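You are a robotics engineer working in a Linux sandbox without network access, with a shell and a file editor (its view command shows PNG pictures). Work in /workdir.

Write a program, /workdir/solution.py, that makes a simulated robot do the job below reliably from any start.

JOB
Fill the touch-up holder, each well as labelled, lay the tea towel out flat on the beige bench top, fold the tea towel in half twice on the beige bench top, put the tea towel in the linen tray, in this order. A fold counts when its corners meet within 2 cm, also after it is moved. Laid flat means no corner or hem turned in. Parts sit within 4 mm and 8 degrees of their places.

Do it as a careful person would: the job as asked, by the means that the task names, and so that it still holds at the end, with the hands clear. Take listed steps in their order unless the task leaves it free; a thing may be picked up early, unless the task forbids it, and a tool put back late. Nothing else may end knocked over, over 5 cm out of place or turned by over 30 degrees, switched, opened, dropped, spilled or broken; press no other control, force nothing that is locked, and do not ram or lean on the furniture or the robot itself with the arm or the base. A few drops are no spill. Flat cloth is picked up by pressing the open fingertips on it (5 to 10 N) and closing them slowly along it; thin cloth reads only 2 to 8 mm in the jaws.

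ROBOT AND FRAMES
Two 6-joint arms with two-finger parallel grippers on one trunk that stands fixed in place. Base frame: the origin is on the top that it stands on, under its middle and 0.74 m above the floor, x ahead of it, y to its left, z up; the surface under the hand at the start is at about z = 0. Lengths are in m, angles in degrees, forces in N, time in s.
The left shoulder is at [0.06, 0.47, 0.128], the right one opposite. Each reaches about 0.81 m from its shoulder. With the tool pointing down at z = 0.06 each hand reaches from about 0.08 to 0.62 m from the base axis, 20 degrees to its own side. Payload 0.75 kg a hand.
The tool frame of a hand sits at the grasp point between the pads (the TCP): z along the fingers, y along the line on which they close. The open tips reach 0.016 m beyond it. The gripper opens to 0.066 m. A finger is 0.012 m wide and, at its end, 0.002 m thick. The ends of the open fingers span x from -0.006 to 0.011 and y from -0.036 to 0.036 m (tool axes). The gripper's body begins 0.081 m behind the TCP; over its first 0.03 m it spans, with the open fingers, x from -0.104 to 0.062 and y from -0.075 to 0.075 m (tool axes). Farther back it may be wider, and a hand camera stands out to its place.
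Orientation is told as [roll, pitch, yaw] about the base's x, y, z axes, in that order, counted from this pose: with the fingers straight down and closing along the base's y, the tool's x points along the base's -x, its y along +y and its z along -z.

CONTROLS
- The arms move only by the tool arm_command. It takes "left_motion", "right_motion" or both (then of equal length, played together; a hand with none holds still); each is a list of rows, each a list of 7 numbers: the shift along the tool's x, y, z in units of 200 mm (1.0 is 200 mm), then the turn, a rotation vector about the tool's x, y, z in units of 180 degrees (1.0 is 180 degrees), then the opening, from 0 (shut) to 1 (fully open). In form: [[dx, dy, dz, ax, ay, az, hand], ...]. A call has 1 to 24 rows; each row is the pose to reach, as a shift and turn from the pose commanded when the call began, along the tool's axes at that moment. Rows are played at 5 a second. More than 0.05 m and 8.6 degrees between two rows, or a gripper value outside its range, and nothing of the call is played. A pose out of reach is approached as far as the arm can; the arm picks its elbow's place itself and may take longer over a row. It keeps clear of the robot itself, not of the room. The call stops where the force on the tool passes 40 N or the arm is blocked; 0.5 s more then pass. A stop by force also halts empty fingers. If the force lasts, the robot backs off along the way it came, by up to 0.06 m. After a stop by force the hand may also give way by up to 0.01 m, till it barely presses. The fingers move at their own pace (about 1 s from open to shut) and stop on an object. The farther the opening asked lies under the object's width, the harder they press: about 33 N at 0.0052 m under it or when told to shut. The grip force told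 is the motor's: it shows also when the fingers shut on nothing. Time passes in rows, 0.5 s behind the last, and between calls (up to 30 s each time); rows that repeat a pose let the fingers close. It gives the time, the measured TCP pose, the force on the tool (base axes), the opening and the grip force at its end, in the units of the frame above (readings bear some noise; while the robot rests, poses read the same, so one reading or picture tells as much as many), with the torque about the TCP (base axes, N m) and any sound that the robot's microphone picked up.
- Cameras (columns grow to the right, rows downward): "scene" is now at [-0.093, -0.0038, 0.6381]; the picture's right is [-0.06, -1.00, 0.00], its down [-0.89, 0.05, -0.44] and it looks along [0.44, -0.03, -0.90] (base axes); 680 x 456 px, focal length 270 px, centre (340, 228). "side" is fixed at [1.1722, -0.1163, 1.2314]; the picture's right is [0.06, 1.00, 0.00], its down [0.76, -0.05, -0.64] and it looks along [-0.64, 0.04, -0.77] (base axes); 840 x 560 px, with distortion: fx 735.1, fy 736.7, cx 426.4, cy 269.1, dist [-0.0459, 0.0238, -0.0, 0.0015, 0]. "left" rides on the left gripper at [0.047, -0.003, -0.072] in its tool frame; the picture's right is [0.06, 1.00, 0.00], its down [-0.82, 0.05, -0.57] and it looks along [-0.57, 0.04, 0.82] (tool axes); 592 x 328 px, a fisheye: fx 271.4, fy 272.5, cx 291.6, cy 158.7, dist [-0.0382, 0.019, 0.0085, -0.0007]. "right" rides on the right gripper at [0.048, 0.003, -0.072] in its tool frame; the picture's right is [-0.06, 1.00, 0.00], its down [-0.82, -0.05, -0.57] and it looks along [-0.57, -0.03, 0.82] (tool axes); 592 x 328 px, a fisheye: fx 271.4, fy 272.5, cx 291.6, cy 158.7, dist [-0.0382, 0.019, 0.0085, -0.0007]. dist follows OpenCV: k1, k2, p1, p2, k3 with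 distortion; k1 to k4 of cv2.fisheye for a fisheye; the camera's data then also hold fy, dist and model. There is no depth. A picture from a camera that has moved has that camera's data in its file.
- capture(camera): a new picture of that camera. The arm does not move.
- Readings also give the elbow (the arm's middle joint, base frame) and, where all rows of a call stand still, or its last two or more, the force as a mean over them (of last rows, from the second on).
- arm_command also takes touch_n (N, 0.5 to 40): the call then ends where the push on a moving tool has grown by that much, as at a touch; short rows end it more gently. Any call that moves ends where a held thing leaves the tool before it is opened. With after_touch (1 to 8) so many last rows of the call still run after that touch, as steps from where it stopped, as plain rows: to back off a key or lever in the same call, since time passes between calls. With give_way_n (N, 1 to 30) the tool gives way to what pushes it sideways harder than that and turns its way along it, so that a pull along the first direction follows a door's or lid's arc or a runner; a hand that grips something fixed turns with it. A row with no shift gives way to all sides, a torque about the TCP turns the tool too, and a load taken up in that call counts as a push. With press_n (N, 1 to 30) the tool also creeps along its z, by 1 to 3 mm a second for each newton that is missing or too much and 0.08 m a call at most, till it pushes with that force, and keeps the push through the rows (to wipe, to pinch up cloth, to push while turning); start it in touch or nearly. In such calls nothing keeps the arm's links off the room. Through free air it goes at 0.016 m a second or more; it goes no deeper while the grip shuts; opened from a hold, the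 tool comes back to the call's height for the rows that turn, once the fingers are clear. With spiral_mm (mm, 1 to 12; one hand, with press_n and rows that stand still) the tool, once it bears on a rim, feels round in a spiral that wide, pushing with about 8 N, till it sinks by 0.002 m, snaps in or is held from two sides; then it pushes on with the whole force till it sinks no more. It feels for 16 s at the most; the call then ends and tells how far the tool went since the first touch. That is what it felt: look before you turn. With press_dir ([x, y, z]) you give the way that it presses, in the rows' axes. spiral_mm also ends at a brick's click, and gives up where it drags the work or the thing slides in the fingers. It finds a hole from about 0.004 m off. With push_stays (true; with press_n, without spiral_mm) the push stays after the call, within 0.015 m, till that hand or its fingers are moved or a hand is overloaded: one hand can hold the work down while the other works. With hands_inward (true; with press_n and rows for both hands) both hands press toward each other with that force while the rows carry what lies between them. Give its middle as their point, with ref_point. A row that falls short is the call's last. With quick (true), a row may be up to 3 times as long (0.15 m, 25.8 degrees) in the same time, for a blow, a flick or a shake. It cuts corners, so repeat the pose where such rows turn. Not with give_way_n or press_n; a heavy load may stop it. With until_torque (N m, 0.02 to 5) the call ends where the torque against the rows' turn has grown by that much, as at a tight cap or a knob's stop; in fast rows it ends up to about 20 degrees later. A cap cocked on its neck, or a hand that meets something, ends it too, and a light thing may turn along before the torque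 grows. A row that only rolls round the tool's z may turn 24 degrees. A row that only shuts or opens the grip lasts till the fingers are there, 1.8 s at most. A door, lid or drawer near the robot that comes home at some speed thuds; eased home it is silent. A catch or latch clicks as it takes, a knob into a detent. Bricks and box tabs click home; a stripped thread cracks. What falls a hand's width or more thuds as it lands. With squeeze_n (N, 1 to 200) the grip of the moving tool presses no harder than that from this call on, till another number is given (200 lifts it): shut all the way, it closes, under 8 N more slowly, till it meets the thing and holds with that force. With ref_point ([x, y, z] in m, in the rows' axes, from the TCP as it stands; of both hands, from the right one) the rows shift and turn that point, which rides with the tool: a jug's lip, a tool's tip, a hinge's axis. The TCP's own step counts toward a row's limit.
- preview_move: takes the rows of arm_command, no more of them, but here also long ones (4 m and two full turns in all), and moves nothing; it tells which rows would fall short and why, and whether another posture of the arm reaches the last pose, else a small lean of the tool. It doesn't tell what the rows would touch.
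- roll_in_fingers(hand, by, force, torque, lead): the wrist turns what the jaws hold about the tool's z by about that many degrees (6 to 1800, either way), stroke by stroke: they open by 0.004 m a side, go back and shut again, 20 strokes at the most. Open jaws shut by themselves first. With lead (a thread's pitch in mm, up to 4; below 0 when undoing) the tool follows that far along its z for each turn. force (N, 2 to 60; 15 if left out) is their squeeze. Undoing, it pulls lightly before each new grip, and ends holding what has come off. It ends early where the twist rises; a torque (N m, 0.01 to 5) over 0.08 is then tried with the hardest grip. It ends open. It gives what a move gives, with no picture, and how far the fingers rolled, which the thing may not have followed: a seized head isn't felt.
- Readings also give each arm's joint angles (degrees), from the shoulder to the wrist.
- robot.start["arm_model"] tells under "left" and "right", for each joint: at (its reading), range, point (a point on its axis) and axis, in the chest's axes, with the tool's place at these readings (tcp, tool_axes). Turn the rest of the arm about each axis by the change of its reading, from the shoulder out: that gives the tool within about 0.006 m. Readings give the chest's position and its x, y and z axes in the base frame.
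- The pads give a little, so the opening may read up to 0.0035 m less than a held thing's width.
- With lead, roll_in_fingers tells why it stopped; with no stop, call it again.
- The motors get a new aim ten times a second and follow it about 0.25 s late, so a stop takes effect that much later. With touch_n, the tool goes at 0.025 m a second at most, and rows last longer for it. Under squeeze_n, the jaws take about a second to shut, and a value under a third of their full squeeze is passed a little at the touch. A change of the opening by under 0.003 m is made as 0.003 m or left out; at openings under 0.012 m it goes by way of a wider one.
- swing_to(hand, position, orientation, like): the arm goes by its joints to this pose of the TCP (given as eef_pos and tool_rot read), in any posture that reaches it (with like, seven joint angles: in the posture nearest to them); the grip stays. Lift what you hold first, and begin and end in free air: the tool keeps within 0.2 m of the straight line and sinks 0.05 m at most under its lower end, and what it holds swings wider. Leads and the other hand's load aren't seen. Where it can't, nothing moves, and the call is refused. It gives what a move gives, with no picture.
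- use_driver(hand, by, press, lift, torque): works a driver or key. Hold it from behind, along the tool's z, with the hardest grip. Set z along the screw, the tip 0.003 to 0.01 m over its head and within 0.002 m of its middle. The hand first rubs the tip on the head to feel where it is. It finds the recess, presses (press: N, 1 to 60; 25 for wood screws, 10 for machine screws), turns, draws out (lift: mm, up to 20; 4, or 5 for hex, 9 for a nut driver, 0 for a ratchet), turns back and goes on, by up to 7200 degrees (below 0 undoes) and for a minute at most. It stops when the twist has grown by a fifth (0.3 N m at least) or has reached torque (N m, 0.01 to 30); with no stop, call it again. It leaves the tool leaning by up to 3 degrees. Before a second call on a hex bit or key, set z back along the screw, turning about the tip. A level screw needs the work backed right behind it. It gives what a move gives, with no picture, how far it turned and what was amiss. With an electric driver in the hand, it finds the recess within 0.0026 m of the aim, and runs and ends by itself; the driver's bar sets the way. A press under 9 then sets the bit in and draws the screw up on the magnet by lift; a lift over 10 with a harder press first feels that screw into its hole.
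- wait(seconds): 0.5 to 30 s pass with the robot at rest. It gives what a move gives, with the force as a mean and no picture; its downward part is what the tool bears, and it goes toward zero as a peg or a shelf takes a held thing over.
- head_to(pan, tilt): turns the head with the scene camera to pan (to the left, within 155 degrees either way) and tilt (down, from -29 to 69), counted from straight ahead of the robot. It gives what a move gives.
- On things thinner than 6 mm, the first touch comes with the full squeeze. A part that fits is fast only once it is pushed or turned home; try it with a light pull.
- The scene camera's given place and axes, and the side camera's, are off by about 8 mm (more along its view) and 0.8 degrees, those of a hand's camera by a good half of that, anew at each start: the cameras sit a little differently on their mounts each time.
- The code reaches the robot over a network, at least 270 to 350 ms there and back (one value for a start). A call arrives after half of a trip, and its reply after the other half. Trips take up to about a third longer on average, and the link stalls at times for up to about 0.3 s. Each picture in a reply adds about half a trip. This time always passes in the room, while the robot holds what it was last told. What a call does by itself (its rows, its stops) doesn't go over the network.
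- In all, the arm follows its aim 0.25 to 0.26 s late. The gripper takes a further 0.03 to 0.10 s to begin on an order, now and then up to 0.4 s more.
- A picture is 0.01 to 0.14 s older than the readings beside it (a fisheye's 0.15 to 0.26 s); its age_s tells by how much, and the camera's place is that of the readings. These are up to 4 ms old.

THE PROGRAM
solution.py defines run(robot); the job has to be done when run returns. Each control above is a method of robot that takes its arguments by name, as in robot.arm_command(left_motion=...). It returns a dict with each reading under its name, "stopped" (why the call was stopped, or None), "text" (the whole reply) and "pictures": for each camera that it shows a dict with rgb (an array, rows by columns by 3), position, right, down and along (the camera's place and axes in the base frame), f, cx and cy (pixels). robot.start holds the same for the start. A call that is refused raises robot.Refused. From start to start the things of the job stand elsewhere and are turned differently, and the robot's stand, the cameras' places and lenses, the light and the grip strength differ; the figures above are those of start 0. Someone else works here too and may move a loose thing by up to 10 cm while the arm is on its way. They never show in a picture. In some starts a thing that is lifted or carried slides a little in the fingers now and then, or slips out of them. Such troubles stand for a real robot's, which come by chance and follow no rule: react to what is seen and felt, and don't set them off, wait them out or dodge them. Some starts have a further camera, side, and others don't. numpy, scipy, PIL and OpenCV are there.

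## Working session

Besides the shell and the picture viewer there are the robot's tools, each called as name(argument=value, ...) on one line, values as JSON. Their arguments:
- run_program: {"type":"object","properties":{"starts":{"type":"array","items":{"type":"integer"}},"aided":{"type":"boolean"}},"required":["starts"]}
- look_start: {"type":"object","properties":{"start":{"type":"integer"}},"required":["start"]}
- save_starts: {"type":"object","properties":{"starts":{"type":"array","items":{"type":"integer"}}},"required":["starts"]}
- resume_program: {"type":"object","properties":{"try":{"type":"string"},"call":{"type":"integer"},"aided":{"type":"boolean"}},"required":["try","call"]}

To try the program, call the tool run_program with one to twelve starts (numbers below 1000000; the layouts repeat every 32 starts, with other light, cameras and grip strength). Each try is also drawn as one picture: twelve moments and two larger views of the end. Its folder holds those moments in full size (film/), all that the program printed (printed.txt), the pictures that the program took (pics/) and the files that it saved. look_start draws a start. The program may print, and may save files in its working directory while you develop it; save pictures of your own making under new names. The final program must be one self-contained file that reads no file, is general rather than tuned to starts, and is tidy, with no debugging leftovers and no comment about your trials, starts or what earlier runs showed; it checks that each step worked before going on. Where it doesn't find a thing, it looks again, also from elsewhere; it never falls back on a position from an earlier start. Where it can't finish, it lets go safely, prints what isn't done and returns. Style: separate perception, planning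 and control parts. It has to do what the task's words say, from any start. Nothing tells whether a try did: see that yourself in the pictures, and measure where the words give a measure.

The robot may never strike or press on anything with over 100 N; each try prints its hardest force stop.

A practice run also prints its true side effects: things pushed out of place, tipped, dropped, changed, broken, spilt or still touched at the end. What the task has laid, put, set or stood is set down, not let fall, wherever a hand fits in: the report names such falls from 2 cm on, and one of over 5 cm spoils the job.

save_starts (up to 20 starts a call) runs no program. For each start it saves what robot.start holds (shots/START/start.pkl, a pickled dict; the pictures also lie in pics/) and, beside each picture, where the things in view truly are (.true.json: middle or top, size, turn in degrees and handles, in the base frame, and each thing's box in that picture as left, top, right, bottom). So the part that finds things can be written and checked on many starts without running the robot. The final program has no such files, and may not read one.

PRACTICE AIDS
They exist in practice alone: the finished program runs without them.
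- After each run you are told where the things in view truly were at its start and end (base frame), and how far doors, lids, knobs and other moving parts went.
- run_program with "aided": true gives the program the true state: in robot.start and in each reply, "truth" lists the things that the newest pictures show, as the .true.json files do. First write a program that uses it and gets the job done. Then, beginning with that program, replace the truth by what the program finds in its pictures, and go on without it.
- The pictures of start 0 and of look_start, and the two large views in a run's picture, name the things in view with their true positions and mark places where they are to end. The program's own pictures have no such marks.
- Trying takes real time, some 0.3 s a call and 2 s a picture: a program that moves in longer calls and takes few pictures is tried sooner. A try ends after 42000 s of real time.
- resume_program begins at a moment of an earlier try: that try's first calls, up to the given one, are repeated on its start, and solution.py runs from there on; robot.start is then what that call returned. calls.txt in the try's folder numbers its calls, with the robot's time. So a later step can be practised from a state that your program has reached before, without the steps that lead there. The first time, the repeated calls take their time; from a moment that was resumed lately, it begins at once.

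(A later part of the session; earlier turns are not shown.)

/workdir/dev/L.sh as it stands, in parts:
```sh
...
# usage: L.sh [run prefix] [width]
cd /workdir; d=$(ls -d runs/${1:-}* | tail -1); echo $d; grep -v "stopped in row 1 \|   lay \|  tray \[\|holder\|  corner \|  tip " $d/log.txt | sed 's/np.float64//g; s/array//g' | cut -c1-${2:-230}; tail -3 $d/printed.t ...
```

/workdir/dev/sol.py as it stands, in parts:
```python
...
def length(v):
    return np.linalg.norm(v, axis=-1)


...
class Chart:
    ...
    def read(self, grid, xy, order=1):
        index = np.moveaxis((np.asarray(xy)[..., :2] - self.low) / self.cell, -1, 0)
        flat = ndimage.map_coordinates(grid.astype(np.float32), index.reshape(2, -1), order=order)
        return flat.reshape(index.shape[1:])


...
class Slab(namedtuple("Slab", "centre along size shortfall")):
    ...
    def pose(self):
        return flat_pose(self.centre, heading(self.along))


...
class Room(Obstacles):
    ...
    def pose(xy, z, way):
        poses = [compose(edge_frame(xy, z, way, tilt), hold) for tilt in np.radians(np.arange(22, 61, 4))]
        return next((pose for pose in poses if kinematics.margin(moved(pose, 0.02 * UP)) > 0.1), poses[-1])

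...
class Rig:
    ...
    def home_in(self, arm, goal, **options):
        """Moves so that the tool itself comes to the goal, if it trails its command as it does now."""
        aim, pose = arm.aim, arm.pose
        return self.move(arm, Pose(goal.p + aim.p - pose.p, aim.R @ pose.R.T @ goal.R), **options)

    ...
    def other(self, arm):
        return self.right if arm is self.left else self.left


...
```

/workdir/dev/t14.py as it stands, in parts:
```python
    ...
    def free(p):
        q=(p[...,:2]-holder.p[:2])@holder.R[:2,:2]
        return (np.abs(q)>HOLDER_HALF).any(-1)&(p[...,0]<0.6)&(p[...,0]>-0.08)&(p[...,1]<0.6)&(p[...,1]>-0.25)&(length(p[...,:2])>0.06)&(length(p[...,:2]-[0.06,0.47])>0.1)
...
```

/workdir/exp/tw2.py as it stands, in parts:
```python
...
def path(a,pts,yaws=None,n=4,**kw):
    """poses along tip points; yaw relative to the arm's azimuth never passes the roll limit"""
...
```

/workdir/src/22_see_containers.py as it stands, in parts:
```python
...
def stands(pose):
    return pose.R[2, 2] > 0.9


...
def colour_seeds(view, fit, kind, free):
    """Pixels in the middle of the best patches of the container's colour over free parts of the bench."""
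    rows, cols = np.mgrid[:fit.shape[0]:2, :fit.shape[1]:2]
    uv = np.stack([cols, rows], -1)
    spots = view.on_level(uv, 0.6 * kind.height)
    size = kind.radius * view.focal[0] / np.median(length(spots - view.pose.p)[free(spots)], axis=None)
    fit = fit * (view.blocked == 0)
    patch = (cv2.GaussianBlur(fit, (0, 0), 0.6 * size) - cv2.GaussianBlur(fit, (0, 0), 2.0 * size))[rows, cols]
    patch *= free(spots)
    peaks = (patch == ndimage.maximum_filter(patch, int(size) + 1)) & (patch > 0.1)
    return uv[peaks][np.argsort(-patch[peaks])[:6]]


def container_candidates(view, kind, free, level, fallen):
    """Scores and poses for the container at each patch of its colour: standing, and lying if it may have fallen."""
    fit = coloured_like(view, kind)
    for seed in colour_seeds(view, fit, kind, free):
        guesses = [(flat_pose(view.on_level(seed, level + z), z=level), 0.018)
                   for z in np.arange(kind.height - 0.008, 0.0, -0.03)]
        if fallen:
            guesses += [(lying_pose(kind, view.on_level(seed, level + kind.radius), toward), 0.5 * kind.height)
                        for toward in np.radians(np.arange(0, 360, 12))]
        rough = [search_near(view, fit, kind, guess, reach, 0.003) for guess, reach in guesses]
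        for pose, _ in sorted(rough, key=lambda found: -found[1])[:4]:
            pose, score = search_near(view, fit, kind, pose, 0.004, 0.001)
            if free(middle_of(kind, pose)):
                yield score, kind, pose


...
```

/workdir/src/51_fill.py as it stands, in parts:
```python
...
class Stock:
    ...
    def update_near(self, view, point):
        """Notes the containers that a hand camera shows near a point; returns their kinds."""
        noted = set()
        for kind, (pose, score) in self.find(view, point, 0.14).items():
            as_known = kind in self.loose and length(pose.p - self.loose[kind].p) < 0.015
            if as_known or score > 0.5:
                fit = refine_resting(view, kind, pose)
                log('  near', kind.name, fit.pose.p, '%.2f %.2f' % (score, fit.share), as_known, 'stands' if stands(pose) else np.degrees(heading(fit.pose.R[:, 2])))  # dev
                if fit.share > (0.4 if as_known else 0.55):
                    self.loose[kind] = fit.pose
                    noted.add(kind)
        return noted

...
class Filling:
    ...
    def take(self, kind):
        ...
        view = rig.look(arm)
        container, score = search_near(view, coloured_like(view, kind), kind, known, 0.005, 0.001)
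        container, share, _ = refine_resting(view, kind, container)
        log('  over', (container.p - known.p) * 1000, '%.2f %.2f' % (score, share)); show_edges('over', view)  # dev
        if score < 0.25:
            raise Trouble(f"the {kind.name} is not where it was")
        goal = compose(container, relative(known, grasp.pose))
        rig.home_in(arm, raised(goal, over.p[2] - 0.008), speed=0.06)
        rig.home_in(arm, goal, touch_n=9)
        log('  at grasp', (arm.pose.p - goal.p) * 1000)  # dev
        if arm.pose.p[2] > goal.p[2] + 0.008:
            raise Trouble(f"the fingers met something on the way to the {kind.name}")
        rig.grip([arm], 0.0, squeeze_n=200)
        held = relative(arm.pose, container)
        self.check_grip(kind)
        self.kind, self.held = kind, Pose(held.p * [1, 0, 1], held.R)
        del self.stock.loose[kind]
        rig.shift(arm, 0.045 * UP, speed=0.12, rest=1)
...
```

```bash
cd /workdir; grep -h "at grasp" runs/071*/log.txt runs/01[456]*/log.txt | awk '{print $NF}' | tr -d ']' | sort -n | tr '\n' ' '; echo; sed -n '/FILLED/,$p' runs/071_start6/log.txt | grep "STEP\|TROUBLE\|short \[\|TAKE\|hems\|tight\|SHORT\|head size" | sed 's/np.float64//g; s/array//g' | cut -c1-200 | head -150
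```

```text
-4.1379 -2.0471 -1.4699 -1.4265 -1.3973 -1.2781 -1.1995 -1.0623 -0.8103 -0.8059 -0.8047 -0.6842 -0.6657 -0.6602 -0.6587 -0.4956 -0.4862 -0.4853 -0.4816 -0.4754 -0.4617 -0.4555 -0.4043 -0.3905 -0.3806 -0.3774 -0.3628 -0.3627 -0.3187 -0.3187 -0.3086 -0.3049 -0.2746 -0.2672 -0.2474 -0.2368 -0.1977 -0.1821 -0.1773 -0.1668 -0.1661 -0.1507 -0.1486 -0.0979 -0.0959 -0.0872 -0.0799 -0.0064          0.0153 0.0832 0.1231 0.2095 0.2465 0.2484 0.3114 0.3158 0.3317 0.3788 0.3892 0.3898 0.3956 0.3986 0.4707 0.4763 0.5207 0.5431 0.5594 0.5768 0.5786 0.5873 0.5918 0.6089 0.6514 0.6795 0.7051 0.7119 0.8551 1.0287 1.2249 1.3197 1.3878 1.4264 1.5447 3.7664 4.4996 8.2302 8.8075 9.1701 10.6261 59.3284 
[247 405] STEP folds 0 TRUE [[335, -161, 1], [218, -160, 18], [372, -18, 1], [457, -139, 5]] 01 118 32 148 03 124 12 210 02 148 13 240 open 0.25 top 0.064
[247 405]   head size [257. 216.] shortfall 85 area 0.035 [ 0.3755 -0.1102] lane -0.139
[247 405]   hems []
[255 422]   TAKE right Pinch(inset=0.024, gap=0.038, press=6) gap 0.002 lean 0
[270 454]   TAKE left Pinch(inset=0.024, gap=0.038, press=6) gap 0.0 lean 0
[278 475]   TAKE left Pinch(inset=0.032, gap=0.05, press=7) gap 0.0031 lean 0
[301 510]    SHORT right hand out of reach, approached as far as the arm can row 2 (row 2: the arm would meet the robot's body; short by 0.008 m and 0.0 degrees)
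[301 510] TROUBLE an arm was stopped with the towel
[309 523] STEP folds 0 TRUE [[359, -240, 11], [119, -384, 1], [288, -64, 1], [131, 113, 1]] 01 280 32 237 03 420 12 362 02 190 13 497 open 0.6 top 0.033
[309 523]   head size [468. 295.] shortfall 111 area 0.078 [ 0.1573 -0.1333] lane -0.139
[309 523]   hems []
[317 544]   TAKE left Pinch(inset=0.024, gap=0.038, press=6) gap 0.0 lean 0
[325 558]   TAKE left Pinch(inset=0.032, gap=0.05, press=7) gap 0.0028 lean 0
[340 586]   TAKE right Pinch(inset=0.024, gap=0.038, press=6) gap 0.0024 lean 0
[360 618]    SHORT right hand out of reach, approached as far as the arm can row 2 (row 2: the arm would meet the robot's body; short by 0.006 m and 0.0 degrees)
[360 618] TROUBLE an arm was stopped with the towel
[368 632] STEP folds 0 TRUE [[341, -243, 10], [162, -408, 8], [326, -82, 1], [172, 31, 1]] 01 243 32 191 03 322 12 365 02 162 13 439 open 0.55 top 0.042
[368 632]   head size [472. 239.] shortfall 139 area 0.070 [ 0.2283 -0.2053] lane -0.139
[368 632]   hems []
[376 655]   TAKE left Pinch(inset=0.024, gap=0.038, press=6) gap 0.002 lean 0
[394 690]   TAKE right Pinch(inset=0.024, gap=0.038, press=6) gap 0.0139 lean 0
[413 720]    SHORT right hand out of reach, approached as far as the arm can row 2 (row 2: the arm would meet the robot's body; short by 0.012 m and 0.0 degrees)
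[413 720] TROUBLE an arm was stopped with the towel
[421 732] STEP folds 0 TRUE [[374, -236, 8], [149, -394, 1], [356, -57, 1], [154, 93, 6]] 01 275 32 252 03 396 12 395 02 180 13 487 open 0.59 top 0.033
[421 732]   head size [504. 245.] shortfall 132 area 0.075 [ 0.2557 -0.1624] lane -0.139
[421 732]   hems []
[429 750]   TAKE right Pinch(inset=0.024, gap=0.038, press=6) gap 0.0022 lean 0
[443 781]   TAKE left Pinch(inset=0.024, gap=0.038, press=6) gap 0.0 lean 25
[451 803]   TAKE left Pinch(inset=0.032, gap=0.05, press=7) gap 0.0024 lean 25
[481 860]   TAKE right Pinch(inset=0.024, gap=0.038, press=6) gap 0.0 lean 0
[489 876]   TAKE right Pinch(inset=0.032, gap=0.05, press=7) gap 0.0 lean 0
[497 898]   TAKE right Pinch(inset=0.042, gap=0.064, press=8) gap 0.0024 lean 0
[523 936]    SHORT right hand out of reach, approached as far as the arm can row 2 (row 2: the arm would meet the robot's body; short by 0.009 m and 0.0 degrees)
[523 936] TROUBLE an arm was stopped with the towel
[531 950] STEP folds 0 TRUE [[167, -18, 1], [165, 204, 1], [257, -132, 1], [229, -227, 1]] 01 222 32 99 03 218 12 348 02 145 13 436 open 0.32 top 0.048
[531 950]   head size [441. 154.] shortfall 75 area 0.042 [ 0.1608 -0.0178] lane -0.139
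[531 950]   hems []
[539 969]   TAKE right Pinch(inset=0.024, gap=0.038, press=6) gap 0.0 lean 0
[547 984]   TAKE right Pinch(inset=0.032, gap=0.05, press=7) gap 0.0024 lean 0
[561 1014]   TAKE left Pinch(inset=0.024, gap=0.038, press=6) gap 0.0 lean 0
[571 1037]   TAKE left Pinch(inset=0.032, gap=0.05, press=7) gap 0.0028 lean 0
[593 1069]    SHORT right hand out of reach, approached as far as the arm can row 1 (row 1: the arm would meet the robot's body; short by 0.004 m and 0.0 degrees)
[593 1069] TROUBLE an arm was stopped with the towel
[601 1083] STEP folds 0 TRUE [[287, -118, 1], [39, -166, 1], [364, -305, 3], [161, -386, 62]] 01 253 32 226 03 302 12 353 02 202 13 259 open 0.43 top 0.062
[601 1083]   head size [317. 252.] shortfall 62 area 0.059 [ 0.2165 -0.2584] lane -0.140
[601 1083]   hems []
[609 1099]   TAKE right Pinch(inset=0.024, gap=0.038, press=6) gap 0.0022 lean 0
[623 1128]   TAKE left Pinch(inset=0.024, gap=0.038, press=6) gap 0.0024 lean 15
[648 1166]    SHORT right hand out of reach, approached as far as the arm can row 2 (row 2: the arm would meet the robot's body; short by 0.007 m and 0.0 degrees)
[648 1166] TROUBLE an arm was stopped with the towel
[656 1180] STEP folds 0 TRUE [[139, -367, 41], [329, -255, 8], [110, 73, 11], [360, -66, 4]] 01 223 32 286 03 375 12 394 02 442 13 192 open 0.57 top 0.043
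[656 1180]   head size [498. 258.] shortfall 149 area 0.074 [ 0.2449 -0.166 ] lane -0.139
[656 1180]   hems []
[664 1201]   TAKE left Pinch(inset=0.024, gap=0.038, press=6) gap 0.0028 lean 0
[679 1234]   TAKE right Pinch(inset=0.024, gap=0.038, press=6) gap 0.0022 lean 0
[698 1264]    SHORT right hand out of reach, approached as far as the arm can row 2 (row 2: the arm would meet the robot's body; short by 0.009 m and 0.0 degrees)
[698 1264] TROUBLE an arm was stopped with the towel
[706 1277] STEP folds 0 TRUE [[151, -416, 24], [351, -225, 8], [118, 105, 22], [354, -45, 7]] 01 277 32 280 03 423 12 404 02 522 13 180 open 0.59 top 0.025
[706 1277]   head size [541. 239.] shortfall 159 area 0.076 [ 0.2461 -0.1631] lane -0.139
[706 1277]   hems []
[715 1301]   TAKE left Pinch(inset=0.024, gap=0.038, press=6) gap 0.0025 lean 0
[730 1331]   TAKE right Pinch(inset=0.024, gap=0.038, press=6) gap 0.0034 lean 0
[750 1362]    SHORT right hand out of reach, approached as far as the arm can row 2 (row 2: the arm would meet the robot's body; short by 0.01 m and 0.0 degrees)
[750 1362] TROUBLE an arm was stopped with the towel
[758 1376] STEP folds 0 TRUE [[151, -378, 8], [319, -211, 14], [138, 139, 10], [363, -39, 6]] 01 237 32 287 03 400 12 394 02 517 13 178 open 0.56 top 0.025
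[758 1376]   head size [522. 241.] shortfall 152 area 0.071 [ 0.2436 -0.125 ] lane -0.139
[758 1376]   hems []
[758 1376] TROUBLE the right hand cannot get a view
[760 1376] STEP folds 0 TRUE [[151, -378, 8], [319, -211, 14], [138, 139, 10], [363, -39, 6]] 01 237 32 287 03 400 12 394 02 517 13 178 open 0.56 top 0.025
[760 1376]   head size [522. 243.] shortfall 154 area 0.071 [ 0.2446 -0.125 ] lane -0.139
[760 1376]   hems []
[760 1376] TROUBLE the right hand cannot get a view
[762 1376] STEP folds 0 TRUE [[151, -378, 8], [319, -211, 14], [138, 139, 10], [363, -39, 6]] 01 237 32 287 03 400 12 394 02 517 13 178 open 0.56 top 0.025
[762 1376]   head size [522. 243.] shortfall 154 area 0.071 [ 0.2446 -0.125 ] lane -0.139
[762 1376]   hems []
[770 1397]   TAKE left Pinch(inset=0.024, gap=0.038, press=6) gap 0.0027 lean 0
[785 1428]   TAKE right Pinch(inset=0.024, gap=0.038, press=6) gap 0.0034 lean 0
[807 1462]    SHORT right hand out of reach, approached as far as the arm can row 2 (row 2: the arm would meet the robot's body; short by 0.01 m and 0.0 degrees)
[807 1462] TROUBLE an arm was stopped with the towel
[815 1475] STEP folds 0 TRUE [[162, -427, 29], [325, -228, 14], [114, 86, 9], [349, -68, 8]] 01 258 32 281 03 405 12 378 02 516 13 162 open 0.56 top 0.029
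[815 1475]   head size [528. 238.] shortfall 153 area 0.072 [ 0.235 -0.182] lane -0.139
[815 1475]   hems []
[823 1491]   TAKE right Pinch(inset=0.024, gap=0.038, press=6) gap 0.0027 lean 0
[838 1522]   TAKE left Pinch(inset=0.024, gap=0.038, press=6) gap 0.0032 lean 10
[872 1582]   TAKE right Pinch(inset=0.024, gap=0.038, press=6) gap 0.0 lean 0
[880 1601]   TAKE right Pinch(inset=0.032, gap=0.05, press=7) gap 0.0 lean 0
[888 1620]   TAKE right Pinch(inset=0.042, gap=0.064, press=8) gap 0.0017 lean 0
[917 1673]   TAKE left Pinch(inset=0.024, gap=0.038, press=6) gap 0.0 lean 5
[926 1695]   TAKE left Pinch(inset=0.032, gap=0.05, press=7) gap 0.0027 lean 15
[949 1730]    SHORT right hand out of reach, approached as far as the arm can row 2 (row 2: the arm would meet the robot's body; short by 0.008 m and 0.0 degrees)
[949 1730] TROUBLE an arm was stopped with the towel
[957 1743] STEP folds 0 TRUE [[283, -198, 4], [109, -239, 1], [288, -17, 1], [189, 154, 1]] 01 179 32 198 03 364 12 285 02 181 13 401 open 0.38 top 0.047
[957 1743]   head size [413. 195.] shortfall 62 area 0.048 [ 0.1902 -0.0603] lane -0.139
[957 1743]   hems []
[966 1767]   TAKE left Pinch(inset=0.024, gap=0.038, press=6) gap 0.0025 lean 0
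[983 1800]   TAKE right Pinch(inset=0.024, gap=0.038, press=6) gap 0.0 lean 0
[992 1816]   TAKE right Pinch(inset=0.032, gap=0.05, press=7) gap 0.0027 lean 0
[1012 1847]    SHORT right hand out of reach, approached as far as the arm can row 2 (row 2: the arm would meet the robot's body; short by 0.013 m and 0.0 degrees)
[1012 1847] TROUBLE an arm was stopped with the towel
[1020 1861] STEP folds 0 TRUE [[286, -201, 4], [176, -222, 3], [300, -43, 1], [126, 156, 3]] 01 112 32 264 03 391 12 218 02 159 13 381 open 0.39 top 0.061
[1020 1861]   head size [412. 193.] shortfall 79 area 0.049 [ 0.2034 -0.0568] lane -0.139
[1020 1861]   hems []
[1032 1884]   TAKE right Pinch(inset=0.024, gap=0.038, press=6) gap 0.012 lean 0
[1046 1917]   TAKE left Pinch(inset=0.024, gap=0.038, press=6) gap 0.0032 lean 0
[1066 1948]    SHORT right hand out of reach, approached as far as the arm can row 2 (row 2: the arm would meet the robot's body; short by 0.01 m and 0.0 degrees)
[1066 1948] TROUBLE an arm was stopped with the towel
[1074 1962] STEP folds 0 TRUE [[331, -222, 6], [158, -256, 1], [352, -27, 2], [150, 134, 11]] 01 176 32 258 03 399 12 300 02 196 13 390 open 0.53 top 0.038
[1074 1962]   head size [435. 231.] shortfall 80 area 0.068 [ 0.2353 -0.0936] lane -0.139
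[1074 1962]   hems []
[1082 1978]   TAKE right Pinch(inset=0.024, gap=0.038, press=6) gap 0.0022 lean 0
[1100 2012]   TAKE left Pinch(inset=0.024, gap=0.038, press=6) gap 0.0109 lean 10
[1134 2072]   TAKE right Pinch(inset=0.024, gap=0.038, press=6) gap 0.0032 lean 0
[1160 2111]    SHORT right hand out of reach, approached as far as the arm can row 2 (row 2: the arm would meet the robot's body; short by 0.008 m and 0.0 degrees)
[1160 2111] TROUBLE an arm was stopped with the towel
[1168 2125] STEP folds 0 TRUE [[321, -309, 6], [170, -429, 1], [246, -70, 1], [114, -141, 4]] 01 193 32 150 03 267 12 367 02 251 13 293 open 0.37 top 0.058
[1168 2125]   head size [343. 208.] shortfall 87 area 0.049 [ 0.2132 -0.2683] lane -0.140
[1168 2125]   hems []
[1176 2146]   TAKE right Pinch(inset=0.024, gap=0.038, press=6) gap 0.0022 lean 0
[1190 2175]   TAKE left Pinch(inset=0.024, gap=0.038, press=6) gap 0.0029 lean 10
[1219 2232]   TAKE right Pinch(inset=0.024, gap=0.038, press=6) gap 0.0001 lean 0
[1231 2252]   TAKE right Pinch(inset=0.032, gap=0.05, press=7) gap 0.0111 lean 0
[1259 2305]   TAKE left Pinch(inset=0.024, gap=0.038, press=6) gap 0.0015 lean 0
[1274 2329] TROUBLE no two opposite corners of the towel were found
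[1280 2340] STEP folds 0 TRUE [[347, 85, 16], [353, 55, 23], [309, 98, 36], [406, -60, 1]] 01 31 32 189 03 157 12 63 02 45 13 129 open 0.19 top 0.071
[1280 2340]   head size [184. 182.] shortfall 51 area 0.027 [0.3865 0.011 ] lane -0.139
[1280 2340]   hems []
[1289 2357]   TAKE left Pinch(inset=0.024, gap=0.038, press=6) gap 0.0 lean 0
[1297 2373]   TAKE left Pinch(inset=0.032, gap=0.05, press=7) gap 0.0034 lean 0
[1313 2405]   TAKE right Pinch(inset=0.024, gap=0.038, press=6) gap 0.0 lean 0
[1321 2420]   TAKE right Pinch(inset=0.032, gap=0.05, press=7) gap 0.0 lean 0
[1329 2439]   TAKE right Pinch(inset=0.042, gap=0.064, press=8) gap 0.0 lean 0
[1329 2439] TROUBLE the towel's corner could not be pinched
[1335 2450] STEP folds 0 TRUE [[222, 38, 1], [314, -160, 25], [290, -136, 2], [197, -30, 1]] 01 220 32 141 03 72 12 41 02 187 13 177 open 0.34 top 0.047
[1335 2450]   head size [309. 193.] shortfall 97 area 0.043 [ 0.2579 -0.0191] lane -0.139
[1335 2450]   hems []
[1343 2468]   TAKE right Pinch(inset=0.024, gap=0.038, press=6) gap 0.0043 lean 0
[1359 2504]   TAKE left Pinch(inset=0.024, gap=0.038, press=6) gap 0.0018 lean 35
[1387 2557]   TAKE right Pinch(inset=0.024, gap=0.038, press=6) gap 0.0025 lean 0
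[1417 2616]   TAKE left Pinch(inset=0.024, gap=0.038, press=6) gap 0.0 lean 5
[1425 2633]   TAKE left Pinch(inset=0.032, gap=0.05, press=7) gap 0.0 lean 10
[1434 2654]   TAKE left Pinch(inset=0.042, gap=0.064, press=8) gap 0.0 lean 10
[1434 2654] TROUBLE the towel's corner could not be pinched
[1441 2668] STEP folds 0 TRUE [[257, -373, 5], [239, -346, 22], [165, -49, 1], [265, -99, 11]] 01 37 32 112 03 274 12 307 02 337 13 249 open 0.38 top 0.054
[1441 2668]   head size [372. 179.] shortfall 64 area 0.052 [ 0.2683 -0.2258] lane -0.140
[1441 2668]   hems []
[1449 2686]   TAKE right Pinch(inset=0.024, gap=0.038, press=6) gap 0.0 lean 0
[1457 2702]   TAKE right Pinch(inset=0.032, gap=0.05, press=7) gap 0.0018 lean 0
[1473 2738]   TAKE left Pinch(inset=0.024, gap=0.038, press=6) gap 0.002 lean 25
[1499 2789]   TAKE right Pinch(inset=0.024, gap=0.038, press=6) gap 0.0022 lean 0
[1532 2847]   TAKE left Pinch(inset=0.024, gap=0.038, press=6) gap 0.0025 lean 20
```

```bash
cd /workdir; grep -n "survey\|near \|TROUBLE\|TAKE" runs/071_start10/log.txt | cut -c1-150 | head -50; ls runs/071_start10/*.pkl | grep -v held; cat dev/harness.py | head -60; cat src/21_see_holder.py
```

```text
52:[43 67] survey polish jar [0.0898 0.1755 0.    ] 0.87 stands
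53:[43 67] survey brush tube [0.2405 0.2474 0.    ] 0.81 stands
54:[43 67] survey thinner bottle [0.1632 0.2067 0.    ] 0.81 stands
55:[43 67] survey grease pot [0.2888 0.1615 0.    ] 0.75 stands
56:[43 67] survey sanding paste pot [0.1217 0.3258 0.    ] 0.71 stands
57:[43 67] survey swab tube [0.3663 0.1229 0.    ] 0.71 stands
58:[43 67] survey primer pot [0.2654 0.0806 0.    ] 0.63 stands
59:[43 67] survey cleaner bottle [0.3109 0.2316 0.    ] 0.60 stands
60:[43 67] survey cavity paint pot [0.2721 0.3789 0.    ] 0.57 stands
61:[45 73]   near polish jar [0.0946 0.1724 0.    ] 0.95 0.80 True stands
62:[45 73]   near thinner bottle [0.1668 0.2043 0.    ] 0.76 0.87 True stands
63:[45 73] TAKE polish jar [0.0944 0.1694 0.047 ] clearance 0.012 [ -0.  -0. -93.]
85:[74 120]   near grease pot [0.2916 0.1603 0.    ] 0.85 0.80 True stands
86:[74 120]   near swab tube [0.3671 0.1224 0.    ] 0.74 0.82 True stands
87:[74 120]   near cleaner bottle [0.3113 0.229  0.    ] 0.62 0.86 True stands
88:[74 120]   near cavity paint pot [0.2636 0.0726 0.    ] 0.61 0.62 False stands
89:[74 120] TAKE grease pot [0.2929 0.1577 0.047 ] clearance 0.014 [  0.   0. -63.]
102:[94 152]   near sanding paste pot [0.1239 0.3215 0.    ] 0.94 0.80 True stands
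103:[94 152]   near thinner bottle [0.1662 0.204  0.    ] 0.84 0.93 True stands
104:[94 152] TAKE sanding paste pot [0.1251 0.3187 0.047 ] clearance 0.015 [  0.   0. -67.]
117:[114 185]   near primer pot [0.266  0.0799 0.    ] 0.91 0.67 True stands
118:[114 185]   near swab tube [0.3678 0.1223 0.    ] 0.77 0.72 True stands
119:[114 185] TROUBLE the cavity paint pot is not where it was {'name': 'cavity paint pot', 'centre': [0.275, 0.372, 0.03], 'size': [0.036, 0.036, 0.0
122:[116 189] survey thinner bottle [0.1632 0.2078 0.    ] 0.82 stands
123:[116 189] survey brush tube [0.2405 0.2475 0.    ] 0.81 stands
124:[116 189] survey swab tube [0.3653 0.1229 0.    ] 0.71 stands
125:[116 189] survey primer pot [0.2654 0.0807 0.    ] 0.64 stands
126:[116 189] survey cleaner bottle [0.3109 0.2316 0.    ] 0.59 stands
127:[116 189] survey cavity paint pot [0.2993 0.4081 0.018 ] 0.57 -131.99999999999997
runs/071_start10/d0041_cal.pkl
runs/071_start10/d0043_survey.pkl
runs/071_start10/d0116_survey.pkl
from util import *
import sol,time
def load(name):
    src=open('/workdir/dev/sol.py').read(); g={}; exec(src,g); exec(open('/workdir/exp/%s.py'%name).read(),g)
    class A:
        def __init__(s,side): s.side=side; s.kinematics=g['Kinematics'](side)
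    class Rg: arms=[A('left'),A('right')]
    g['ROOM']=g['Room']([a.kinematics for a in Rg.arms],g['flat_pose']((0.469,0.322)),g['flat_pose']((0.41,-0.415))); g['Rg']=Rg
    return {k:v for k,v in g.items() if not k.startswith('__')},g
def why(K,p):
    q=K.inverse(p); low,high=K.LIMITS.T
    v=dict(**{'lo%d'%i:x for i,x in enumerate(q-low)},**{'hi%d'%i:x for i,x in enumerate(high-q)},stretch=q[2]-np.radians(26),wrist=q[4]-np.radians(15),roll=np.radians(100)-abs(q[3]))
    k=min(v,key=v.get); return '%s %.2f'%(k,v[k])


# ======================================================================================
# Perception: the holder
# ======================================================================================

Kind = namedtuple("Kind", "name radius height bottle colour hue_tolerance light")

# In the order of the holder's wells, row by row; each well's label has its container's colour.
KINDS = [
    Kind("cleaner bottle", 0.0200, 0.105, True, (70, 138, 76), 0.075, (0.35, 1.4)),
    Kind("swab tube", 0.0135, 0.085, False, (70, 98, 142), 0.085, (0.40, 1.4)),
    Kind("cavity paint pot", 0.0180, 0.060, False, (220, 210, 180), 0.024, (0.50, 1.3)),
    Kind("primer pot", 0.0160, 0.060, False, (138, 134, 121), 0.028, (0.45, 1.2)),
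    Kind("thinner bottle", 0.0145, 0.080, True, (112, 72, 46), 0.050, (0.35, 1.3)),
    Kind("polish jar", 0.0190, 0.055, False, (212, 170, 54), 0.070, (0.35, 1.3)),
    Kind("grease pot", 0.0125, 0.055, False, (172, 62, 50), 0.075, (0.35, 1.3)),
    Kind("brush tube", 0.0115, 0.085, False, (208, 114, 48), 0.065, (0.45, 1.3)),
    Kind("sanding paste pot", 0.0170, 0.056, False, (122, 70, 140), 0.090, (0.35, 1.3)),
]
HOLDER_HALF = np.array([0.094, 0.090])
HOLDER_TOP = 0.032
WELL_FLOOR = 0.006
WELL_PLAY = 0.0007
LABEL_HALF = np.array([0.00575, 0.0253])
WELLS = {kind: np.array([-0.005 + 0.061 * (i // 3 - 1), 0.060 * (i % 3 - 1)]) for i, kind in enumerate(KINDS)}
LABELS = {kind: well + [0.029, 0.0] for kind, well in WELLS.items()}


def holder_parts(holder):
    return [placed(holder, box(HOLDER_HALF[0] * np.array([-1, 1]), HOLDER_HALF[1] * np.array([-1, 1]),
                               (0.0, HOLDER_TOP)))]


def holder_look(xy):
    """The colours of the holder's top and of the bench round it, at places in the holder's frame."""
    look = np.where((np.abs(xy) < HOLDER_HALF).all(-1)[..., None], 62.0, BENCH_COLOUR)
    for kind in KINDS:
        look[length(xy - WELLS[kind]) < kind.radius] = 18.0
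        look[(np.abs(xy - LABELS[kind]) < LABEL_HALF).all(-1)] = 0.75 * np.array(kind.colour) + 30
    return look.astype(np.float32)


def holder_features(colours):
    light = colours.mean(axis=-1)
    r, g, b = np.moveaxis(colours / (light[..., None] + 60), -1, 0)
    return np.stack([np.tanh((light - 90) / 25), 0.8 * np.tanh((light - 38) / 14),
                     2.5 * (r - g), 2.5 * (b - g)], axis=-1).astype(np.float32)


def search_holder(view, centre, reach, yaws, cell):
    """The holder's rough pose within reach of a place, and how well the picture bears it out."""
    stamp = Chart.around((0, 0), 0.145, cell)
    chart = Chart.around(centre, reach + 0.145, cell)
    colours, seen = chart.draw(view, view.colour, HOLDER_TOP)
    features, seen = holder_features(colours), seen.astype(np.float32)
    best = (-np.inf, None)
    for yaw in yaws:
        local = stamp.places @ about_z(yaw)[:2, :2]
        inside = (np.abs(local) < HOLDER_HALF + 0.022).all(-1)
        look = holder_features(cv2.GaussianBlur(holder_look(local), (0, 0), 0.5))
        mean = look[inside].mean(axis=0)
        weights = (look - mean) * inside[..., None]
        agreement = cv2.matchTemplate((features - mean) * seen[..., None], weights, cv2.TM_CCORR)
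        possible = cv2.matchTemplate(seen, (weights ** 2).sum(axis=-1), cv2.TM_CCORR)
        score = agreement / (possible + 0.15 * (weights ** 2).sum())
        index = np.unravel_index(score.argmax(), score.shape)
        if score[index] > best[0]:
            best = (score[index], flat_pose(chart.low + cell * np.array(index) - stamp.low, yaw))
    return best[1], best[0]


def holder_edges(eye):
    """Edge points on the holder's top, with the directions in which it gets brighter there."""
    points, brighter = [], []
    for kind in KINDS:
        rim = direction(np.arange(24) * np.pi / 12)
        points.append(WELLS[kind] + rim * (kind.radius + WELL_PLAY))
        brighter.append(rim)
    frames = [(LABELS[kind], LABEL_HALF, -1.0, (8, 2)) for kind in KINDS] + [(np.zeros(2), HOLDER_HALF, 1.0, (24, 24))]
    for centre, half, sign, counts in frames:
        for axis, side in itertools.product((0, 1), (-1, 1)):
            if sign > 0 and side * eye[axis] > half[axis] - 0.005:
                continue
            out = side * np.eye(2)[axis]
            along = np.linspace(-0.85, 0.85, counts[axis] + 2)[1:-1, None] * half * np.eye(2)[1 - axis]
            points.append(centre + out * half + along)
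            brighter.append(np.tile(sign * out, (len(along), 1)))
    return at(np.vstack(points), HOLDER_TOP), at(np.vstack(brighter), 0.0)


def camera_against_holder(view, holder, spread, reaches, share=0.7):
    """The camera's pose in the holder's frame from the holder's edges, or None if too few of them fit.

    spread says how far the view's pose may be off: three shifts and three turns about the holder.
    """
    camera = relative(holder, view.pose)
    points, brighter = holder_edges(camera.p)
    along = np.cross(UP, brighter)
    shown = view.sees(view.project(placed(holder, points)))
    pivot = points[shown].mean(axis=0) if shown.any() else HOLDER_TOP * UP

    def edges(error):
        pose = pivoted(camera, pivot, error)
        uv, ahead, out = (view.pixels((p - pose.p) @ pose.R)
                          for p in (points, points + 0.001 * along, points + 0.001 * brighter))
        normals = left_of(unit(ahead - uv))
        return uv, normals * np.sign((normals * (out - uv)).sum(1))[:, None]

    error, fits = fit_edges(view, np.sqrt(view.colour.max(axis=2)), edges, spread, reaches, 0.35)
    hold = np.linalg.eigvalsh(brighter[fits, :2].T @ brighter[fits, :2])[0]
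    log('  holder fit', (error[:3] * 1000).round(1), np.degrees(error[3:]).round(2), 'fits', fits.sum(), 'of', shown.sum(), 'hold %.1f' % hold)  # dev
    DEV['edges'] = (edges(error)[0], fits)  # dev
    return pivoted(camera, pivot, error) if hold > 5 and fits.sum() > share * shown.sum() else None


def holder_seen_from(view, camera):
    """The holder's pose on the bench, given the view's camera in the holder's frame."""
    R = view.pose.R @ camera.R.T
    top = view.pose.p + R @ (HOLDER_TOP * UP - camera.p)
    return flat_pose(view.on_level(view.project(top), HOLDER_TOP), heading(R[:, 0]))


Sighting = namedtuple("Sighting", "kinematics read joints mount camera")
JOINT_SPREAD = np.radians([1.0, 1.0, 1.0, 2.5, 1.5, 1.5])
MOUNT_SPREAD = np.array([0.0006] * 3 + [0.007] * 3)


def solve_calibration(sightings, holder):
    """The holder's pose, and each arm's joint errors and camera mount, that best explain the sightings."""
    mounts = {sighting.kinematics: sighting.mount for sighting in sightings}
    top = HOLDER_TOP * UP

    def unpack(x):
        pose = flat_pose(holder.p[:2] + 0.1 * x[:2], heading(holder.R[:, 0]) + 0.3 * x[2])
        return pose, {kinematics: (own[:6] * JOINT_SPREAD, pivoted(mount, FINGERTIP, own[6:] * MOUNT_SPREAD))
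                      for (kinematics, mount), own in zip(mounts.items(), x[3:].reshape(-1, 12))}

    def misses(x):
        pose, arms = unpack(x)
        parts = [x]
        for kinematics, read, joints, _, seen in sightings:
            errors, mount = arms[kinematics]
            camera = relative(pose, compose(kinematics.shifted(read, joints, errors), mount))
            coarse = (length(seen.p) / 0.25) ** 2
            miss = np.append(((top - camera.p) @ camera.R - (top - seen.p) @ seen.R) / [0.0005, 0.0005, 0.001],
                             turn_between(camera.R, seen.R) / 0.004) / coarse
            parts.append(miss / (1 + (miss / 3) ** 2) ** 0.25)
        return np.concatenate(parts)

    x = least_squares(misses, np.zeros(3 + 12 * len(mounts))).x
    log('  calibration', len(sightings), 'rms', np.sqrt((misses(x)[len(x):].reshape(-1, 6) ** 2).mean(1)).round(1))  # dev
    return unpack(x)
```

```bash
cd /workdir; ls runs/071_start10/pics | grep png | sed -n 18,40p | tr '\n' ' '; sed -n 72,80p runs/071_start10/calls.txt | cut -c1-300; python3 - <<'E'
import cv2,numpy as np,glob
fs=['runs/071_start10/pics/074_left.png','runs/071_start10/pics/114_left.png','runs/071_start10/pics/116_scene.png']
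ims=[cv2.imread(f) for f in fs]
print([i is None for i in ims])
top=np.hstack(ims[:2]); sc=ims[2][60:330,120:460]; sc=cv2.resize(sc,None,fx=3,fy=3,interpolation=cv2.INTER_CUBIC)
sc=np.pad(sc,((0,0),(0,top.shape[1]-sc.shape[1]),(0,0)))
cv2.imwrite('tmp/a.png',np.vstack([top,sc]))
E
```

```text
040_right.png 042_right.png 045_right.png 047_right.png 051_scene.png 053_scene.png 056_left.png 059_left.png 066_left.png 068_left.png 071_left.png 083_left.png 089_left.png 093_left.png 096_left.png 102_left.png 104_left.png 107_left.png 114_left.png 117_left.png 120_left.png 126_left.png 128_left.png 72 119.3 s arm_command
73 120.3 s swing_to
74 120.6 s capture
75 122.9 s arm_command
76 124.5 s arm_command
77 124.8 s capture
78 126.1 s arm_command
79 127.9 s arm_command
80 129.3 s arm_command
[True, False, True][ WARN:0@0.007] global loadsave.cpp:275 findDecoder imread_('runs/071_start10/pics/074_left.png'): can't open/read file: check file path/integrity
[ WARN:0@0.013] global loadsave.cpp:275 findDecoder imread_('runs/071_start10/pics/116_scene.png'): can't open/read file: check file path/integrity
Traceback (most recent call last):
  File "<stdin>", line 5, in <module>
ValueError: all the input arrays must have same number of dimensions, but the array at index 0 has 1 dimension(s) and the array at index 1 has 3 dimension(s)
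```

```bash
cd /workdir; cat dev/util.py | head -60; cat >> dev/util.py <<'E'
def picfile(run,call):
    """file of the picture taken by a call (as numbered in calls.txt)"""
    import glob,os
    caps=[int(l.split()[0]) for l in open(f'/workdir/runs/{run}/calls.txt') if l.split()[-1]=='capture']
    fs=sorted((f for f in glob.glob(f'/workdir/runs/{run}/pics/*.png') if not os.path.basename(f).startswith('000')),key=lambda f:int(os.path.basename(f).split('_')[0]))
    return fs[caps.index(call)] if len(fs)==len(caps) else fs[caps.index(call)-len(caps)]
E
cd dev; python3 - <<'E'
from util import *
import cv2,numpy as np,glob
fs=[picfile('071_start10',c) for c in (74,114,116)]; print(fs)
ims=[cv2.imread(f) for f in fs]
top=np.hstack(ims[:2]); sc=ims[2][60:330,120:460]; sc=cv2.resize(sc,None,fx=3,fy=3,interpolation=cv2.INTER_CUBIC)
sc=np.pad(sc,((0,0),(0,top.shape[1]-sc.shape[1]),(0,0)))
cv2.imwrite('../tmp/a.png',np.vstack([top,sc]))
E
```

```text
import sys; sys.path.insert(0,'/workdir/dev')
from sol import *
import json,glob
NAMES=['cleaner bottle', 'swab tube', 'cavity paint pot', 'primer pot', 'thinner bottle', 'polish jar', 'grease pot', 'brush tube', 'sanding paste pot']
def start(s):
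    st=pickle.load(open(f'/workdir/shots/{s}/start.pkl','rb')); th={}
    for f in glob.glob(f'/workdir/shots/{s}/pics/*.true.json'):
        for t in json.load(open(f))['things']: th[t['name']]=t
    return st,th
def rpy(v): return Rotation.from_euler('xyz',v,degrees=True).as_matrix()@FINGERS_DOWN
def montage(ims,cols,path='/workdir/tmp/a.png',scale=1,bgr=False):
    ims=[np.ascontiguousarray(i if i.ndim==3 else np.dstack([i]*3)) for i in ims]
    H=max(i.shape[0] for i in ims); W=max(i.shape[1] for i in ims)
    ims=[np.pad(i,((0,H-i.shape[0]),(0,W-i.shape[1]),(0,0))) for i in ims]
    while len(ims)%cols: ims.append(ims[0]*0)
    M=np.vstack([np.hstack(ims[i:i+cols]) for i in range(0,len(ims),cols)])
    if scale!=1: M=cv2.resize(M,None,fx=scale,fy=scale,interpolation=cv2.INTER_AREA if scale<1 else cv2.INTER_CUBIC)
    cv2.imwrite(path,M if bgr else M[...,::-1])
def mkview(d):
    v=View.__new__(View)
    for k,x in d.items(): setattr(v,k,Pose(*x) if isinstance(x,tuple) else x)
    b=bench_colour_in(v); balance(v,BENCH_COLOUR if b is None else b); return v
KN={k.name:k for k in KINDS}
['/workdir/runs/071_start10/pics/093_left.png', '/workdir/runs/071_start10/pics/140_left.png', '/workdir/runs/071_start10/pics/143_scene.png']
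```

View /workdir/tmp/a.png

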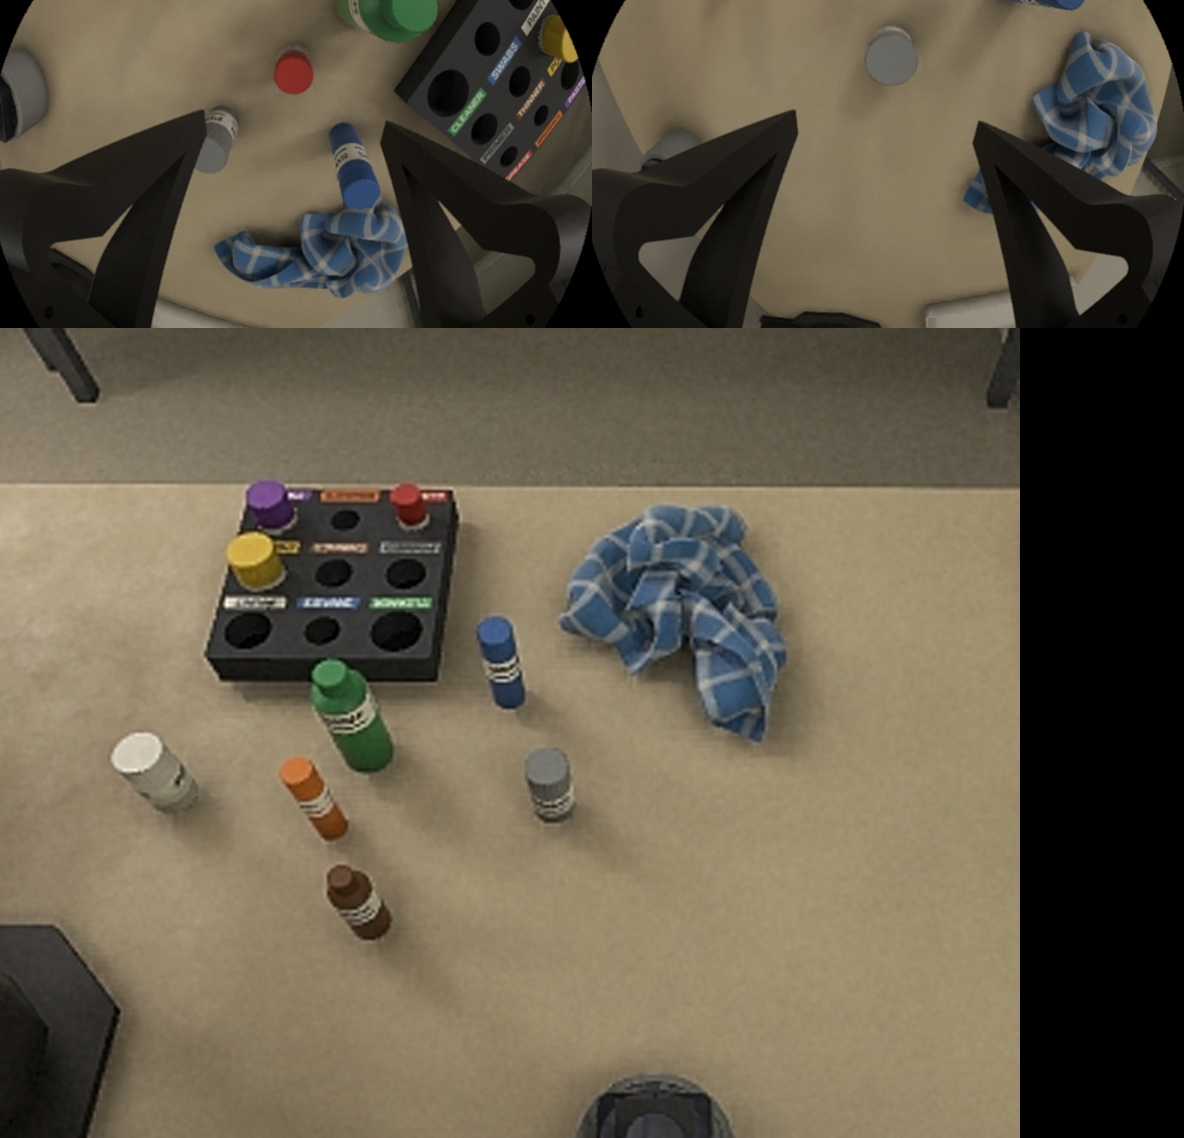

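```bash
cd /workdir; python3 - <<'E'
def sub(f,a,b):
    s=open(f).read(); assert s.count(a)==1,(f,a,s.count(a)); open(f,'w').write(s.replace(a,b))
f='src/22_see_containers.py'
sub(f,"""    size = kind.radius * view.focal[0] / np.median(length(spots - view.pose.p)[free(spots)], axis=None)
""","""    if not free(spots).any():
        return []
    size = kind.radius * view.focal[0] / np.median(length(spots - view.pose.p)[free(spots)], axis=None)
""")
sub(f,"                yield score, kind, pose\n","                yield score * (1.0 if stands(pose) else 0.85), kind, pose\n")
f='src/51_fill.py'
sub(f,"""            if as_known or score > 0.5:
""","""            vacant = all(length(pose.p - other.p) > 0.025 for other in self.loose.values())
            if as_known or (vacant and score > 0.45):
""")
sub(f,"""        rig.home_in(arm, goal, touch_n=9)
        log""","""        if not rig.home_in(arm, goal, touch_n=9) and arm.pose.p[2] > goal.p[2] + 0.003:
            rig.home_in(arm, goal, touch_n=9)
        log""")
E
grep -B4 "SHORT" runs/071_start6/log.txt | cut -c1-170 | head -40; sed -n '/FILLED/,$p' runs/071_start6/log.txt | grep -c "STEP"; sed -n '/FILLED/,$p' runs/071_start6/log.txt | grep "TROUBLE\|SHORT" | sed 's/^\[[0-9 ]*\] *//; s/short by.*//' | sort | uniq -c;  sed -n '/FILLED/,$p' runs/071_start6/log.txt | grep "TAKE" | awk '{print $5,$6,$7, ($9>0.0009)?(($9>0.0045)?"thick":"ok"):"empty"}' | sort | uniq -c
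```

```text
[297 502]      lay [376.  99. 169.] [ 377. -375.  193.] want z 182 0.0031 0.0018
[298 505]      lay [281.  98. 141.] [ 283. -379.  144.] want z 137 0.0031 0.0018
[299 507]      lay [219. 101.  93.] [ 219. -379.   94.] want z 91 0.0031 0.0018
[300 508]      lay [180. 104.  56.] [ 181. -379.   52.] want z 50 0.0031 0.0018
[301 510]    SHORT right hand out of reach, approached as far as the arm can row 2 (row 2: the arm would meet the robot's body; short by 0.008 m and 0.0 degrees)
--
[356 611]      lay [377.  97. 169.] [ 377. -378.  191.] want z 182 0.002 0.0025
[357 613]      lay [283. 100. 143.] [ 283. -379.  140.] want z 137 0.002 0.0025
[358 615]      lay [221. 101.  95.] [ 220. -378.   92.] want z 91 0.002 0.0025
[359 616]      lay [181. 102.  57.] [ 183. -378.   52.] want z 50 0.002 0.0025
[360 618]    SHORT right hand out of reach, approached as far as the arm can row 2 (row 2: the arm would meet the robot's body; short by 0.006 m and 0.0 degrees)
--
[409 713]      lay [377.  97. 170.] [ 374. -381.  192.] want z 182 0.002 0.0139
[410 715]      lay [284.  98. 141.] [ 283. -380.  140.] want z 137 0.002 0.0139
[411 717]      lay [220. 101.  95.] [ 220. -380.   94.] want z 91 0.002 0.0137
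[412 719]      lay [183. 103.  56.] [ 180. -379.   52.] want z 50 0.002 0.0137
[413 720]    SHORT right hand out of reach, approached as far as the arm can row 2 (row 2: the arm would meet the robot's body; short by 0.012 m and 0.0 degrees)
--
[519 929]      lay [374.  96. 170.] [ 374. -377.  190.] want z 182 0.0024 0.0025
[520 931]      lay [279.  99. 142.] [ 283. -379.  141.] want z 137 0.0024 0.0025
[521 933]      lay [216. 101.  97.] [ 220. -378.   95.] want z 91 0.0024 0.0025
[522 935]      lay [179. 102.  56.] [ 182. -379.   53.] want z 50 0.0022 0.0024
[523 936]    SHORT right hand out of reach, approached as far as the arm can row 2 (row 2: the arm would meet the robot's body; short by 0.009 m and 0.0 degrees)
--
[589 1063]      lay [376.  97. 170.] [ 373. -379.  193.] want z 182 0.0028 0.0022
[590 1065]      lay [281.  98. 140.] [ 282. -381.  141.] want z 137 0.0028 0.0022
[591 1067]      lay [220. 100.  94.] [ 219. -381.   97.] want z 91 0.0028 0.0022
[592 1068]      lay [179. 101.  55.] [ 177. -383.   51.] want z 50 0.0029 0.0022
[593 1069]    SHORT right hand out of reach, approached as far as the arm can row 1 (row 1: the arm would meet the robot's body; short by 0.004 m and 0.0 degrees)
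--
[644 1159]      lay [375.  95. 169.] [ 378. -378.  194.] want z 182 0.0022 0.0021
[645 1161]      lay [282.  98. 144.] [ 285. -378.  143.] want z 137 0.0022 0.0021
[646 1163]      lay [220.  99.  92.] [ 223. -379.   94.] want z 91 0.0022 0.0022
[647 1165]      lay [180. 100.  55.] [ 180. -379.   50.] want z 50 0.0022 0.0022
[648 1166]    SHORT right hand out of reach, approached as far as the arm can row 2 (row 2: the arm would meet the robot's body; short by 0.007 m and 0.0 degrees)
--
[694 1256]      lay [377.  98. 168.] [ 376. -378.  192.] want z 182 0.0027 0.0022
[695 1259]      lay [287.  98. 145.] [ 285. -380.  141.] want z 137 0.0027 0.0022
[696 1261]      lay [223. 100.  95.] [ 221. -380.   95.] want z 91 0.0027 0.0022
[697 1262]      lay [180. 101.  53.] [ 180. -382.   50.] want z 50 0.0027 0.0022
30
      1 SHORT right hand out of reach, approached as far as the arm can row 1 (row 1: the arm is stretched; 
      1 SHORT right hand out of reach, approached as far as the arm can row 1 (row 1: the arm would meet the robot's body; 
      1 SHORT right hand out of reach, approached as far as the arm can row 2 (row 2: joint 5 at its end (1 is at the shoulder); 
     14 SHORT right hand out of reach, approached as far as the arm can row 2 (row 2: the arm would meet the robot's body; 
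     15 TROUBLE an arm was stopped with the towel
      5 TROUBLE no two opposite corners of the towel were found
      1 TROUBLE the left hand cannot get a view
      2 TROUBLE the right hand cannot get a view
      2 TROUBLE the towel slipped out of the fingers
      2 TROUBLE the towel's corner could not be pinched
      1 TROUBLE the towel's corner is not where it was
      2 TROUBLE the towel's corner is out of reach
     19 Pinch(inset=0.024, gap=0.038, press=6) empty
     44 Pinch(inset=0.024, gap=0.038, press=6) ok
      9 Pinch(inset=0.024, gap=0.038, press=6) thick
      6 Pinch(inset=0.032, gap=0.05, press=7) empty
     12 Pinch(inset=0.032, gap=0.05, press=7) ok
      1 Pinch(inset=0.032, gap=0.05, press=7) thick
      2 Pinch(inset=0.042, gap=0.064, press=8) empty
      3 Pinch(inset=0.042, gap=0.064, press=8) ok
      1 Pinch(inset=0.042, gap=0.064, press=8) thick
```

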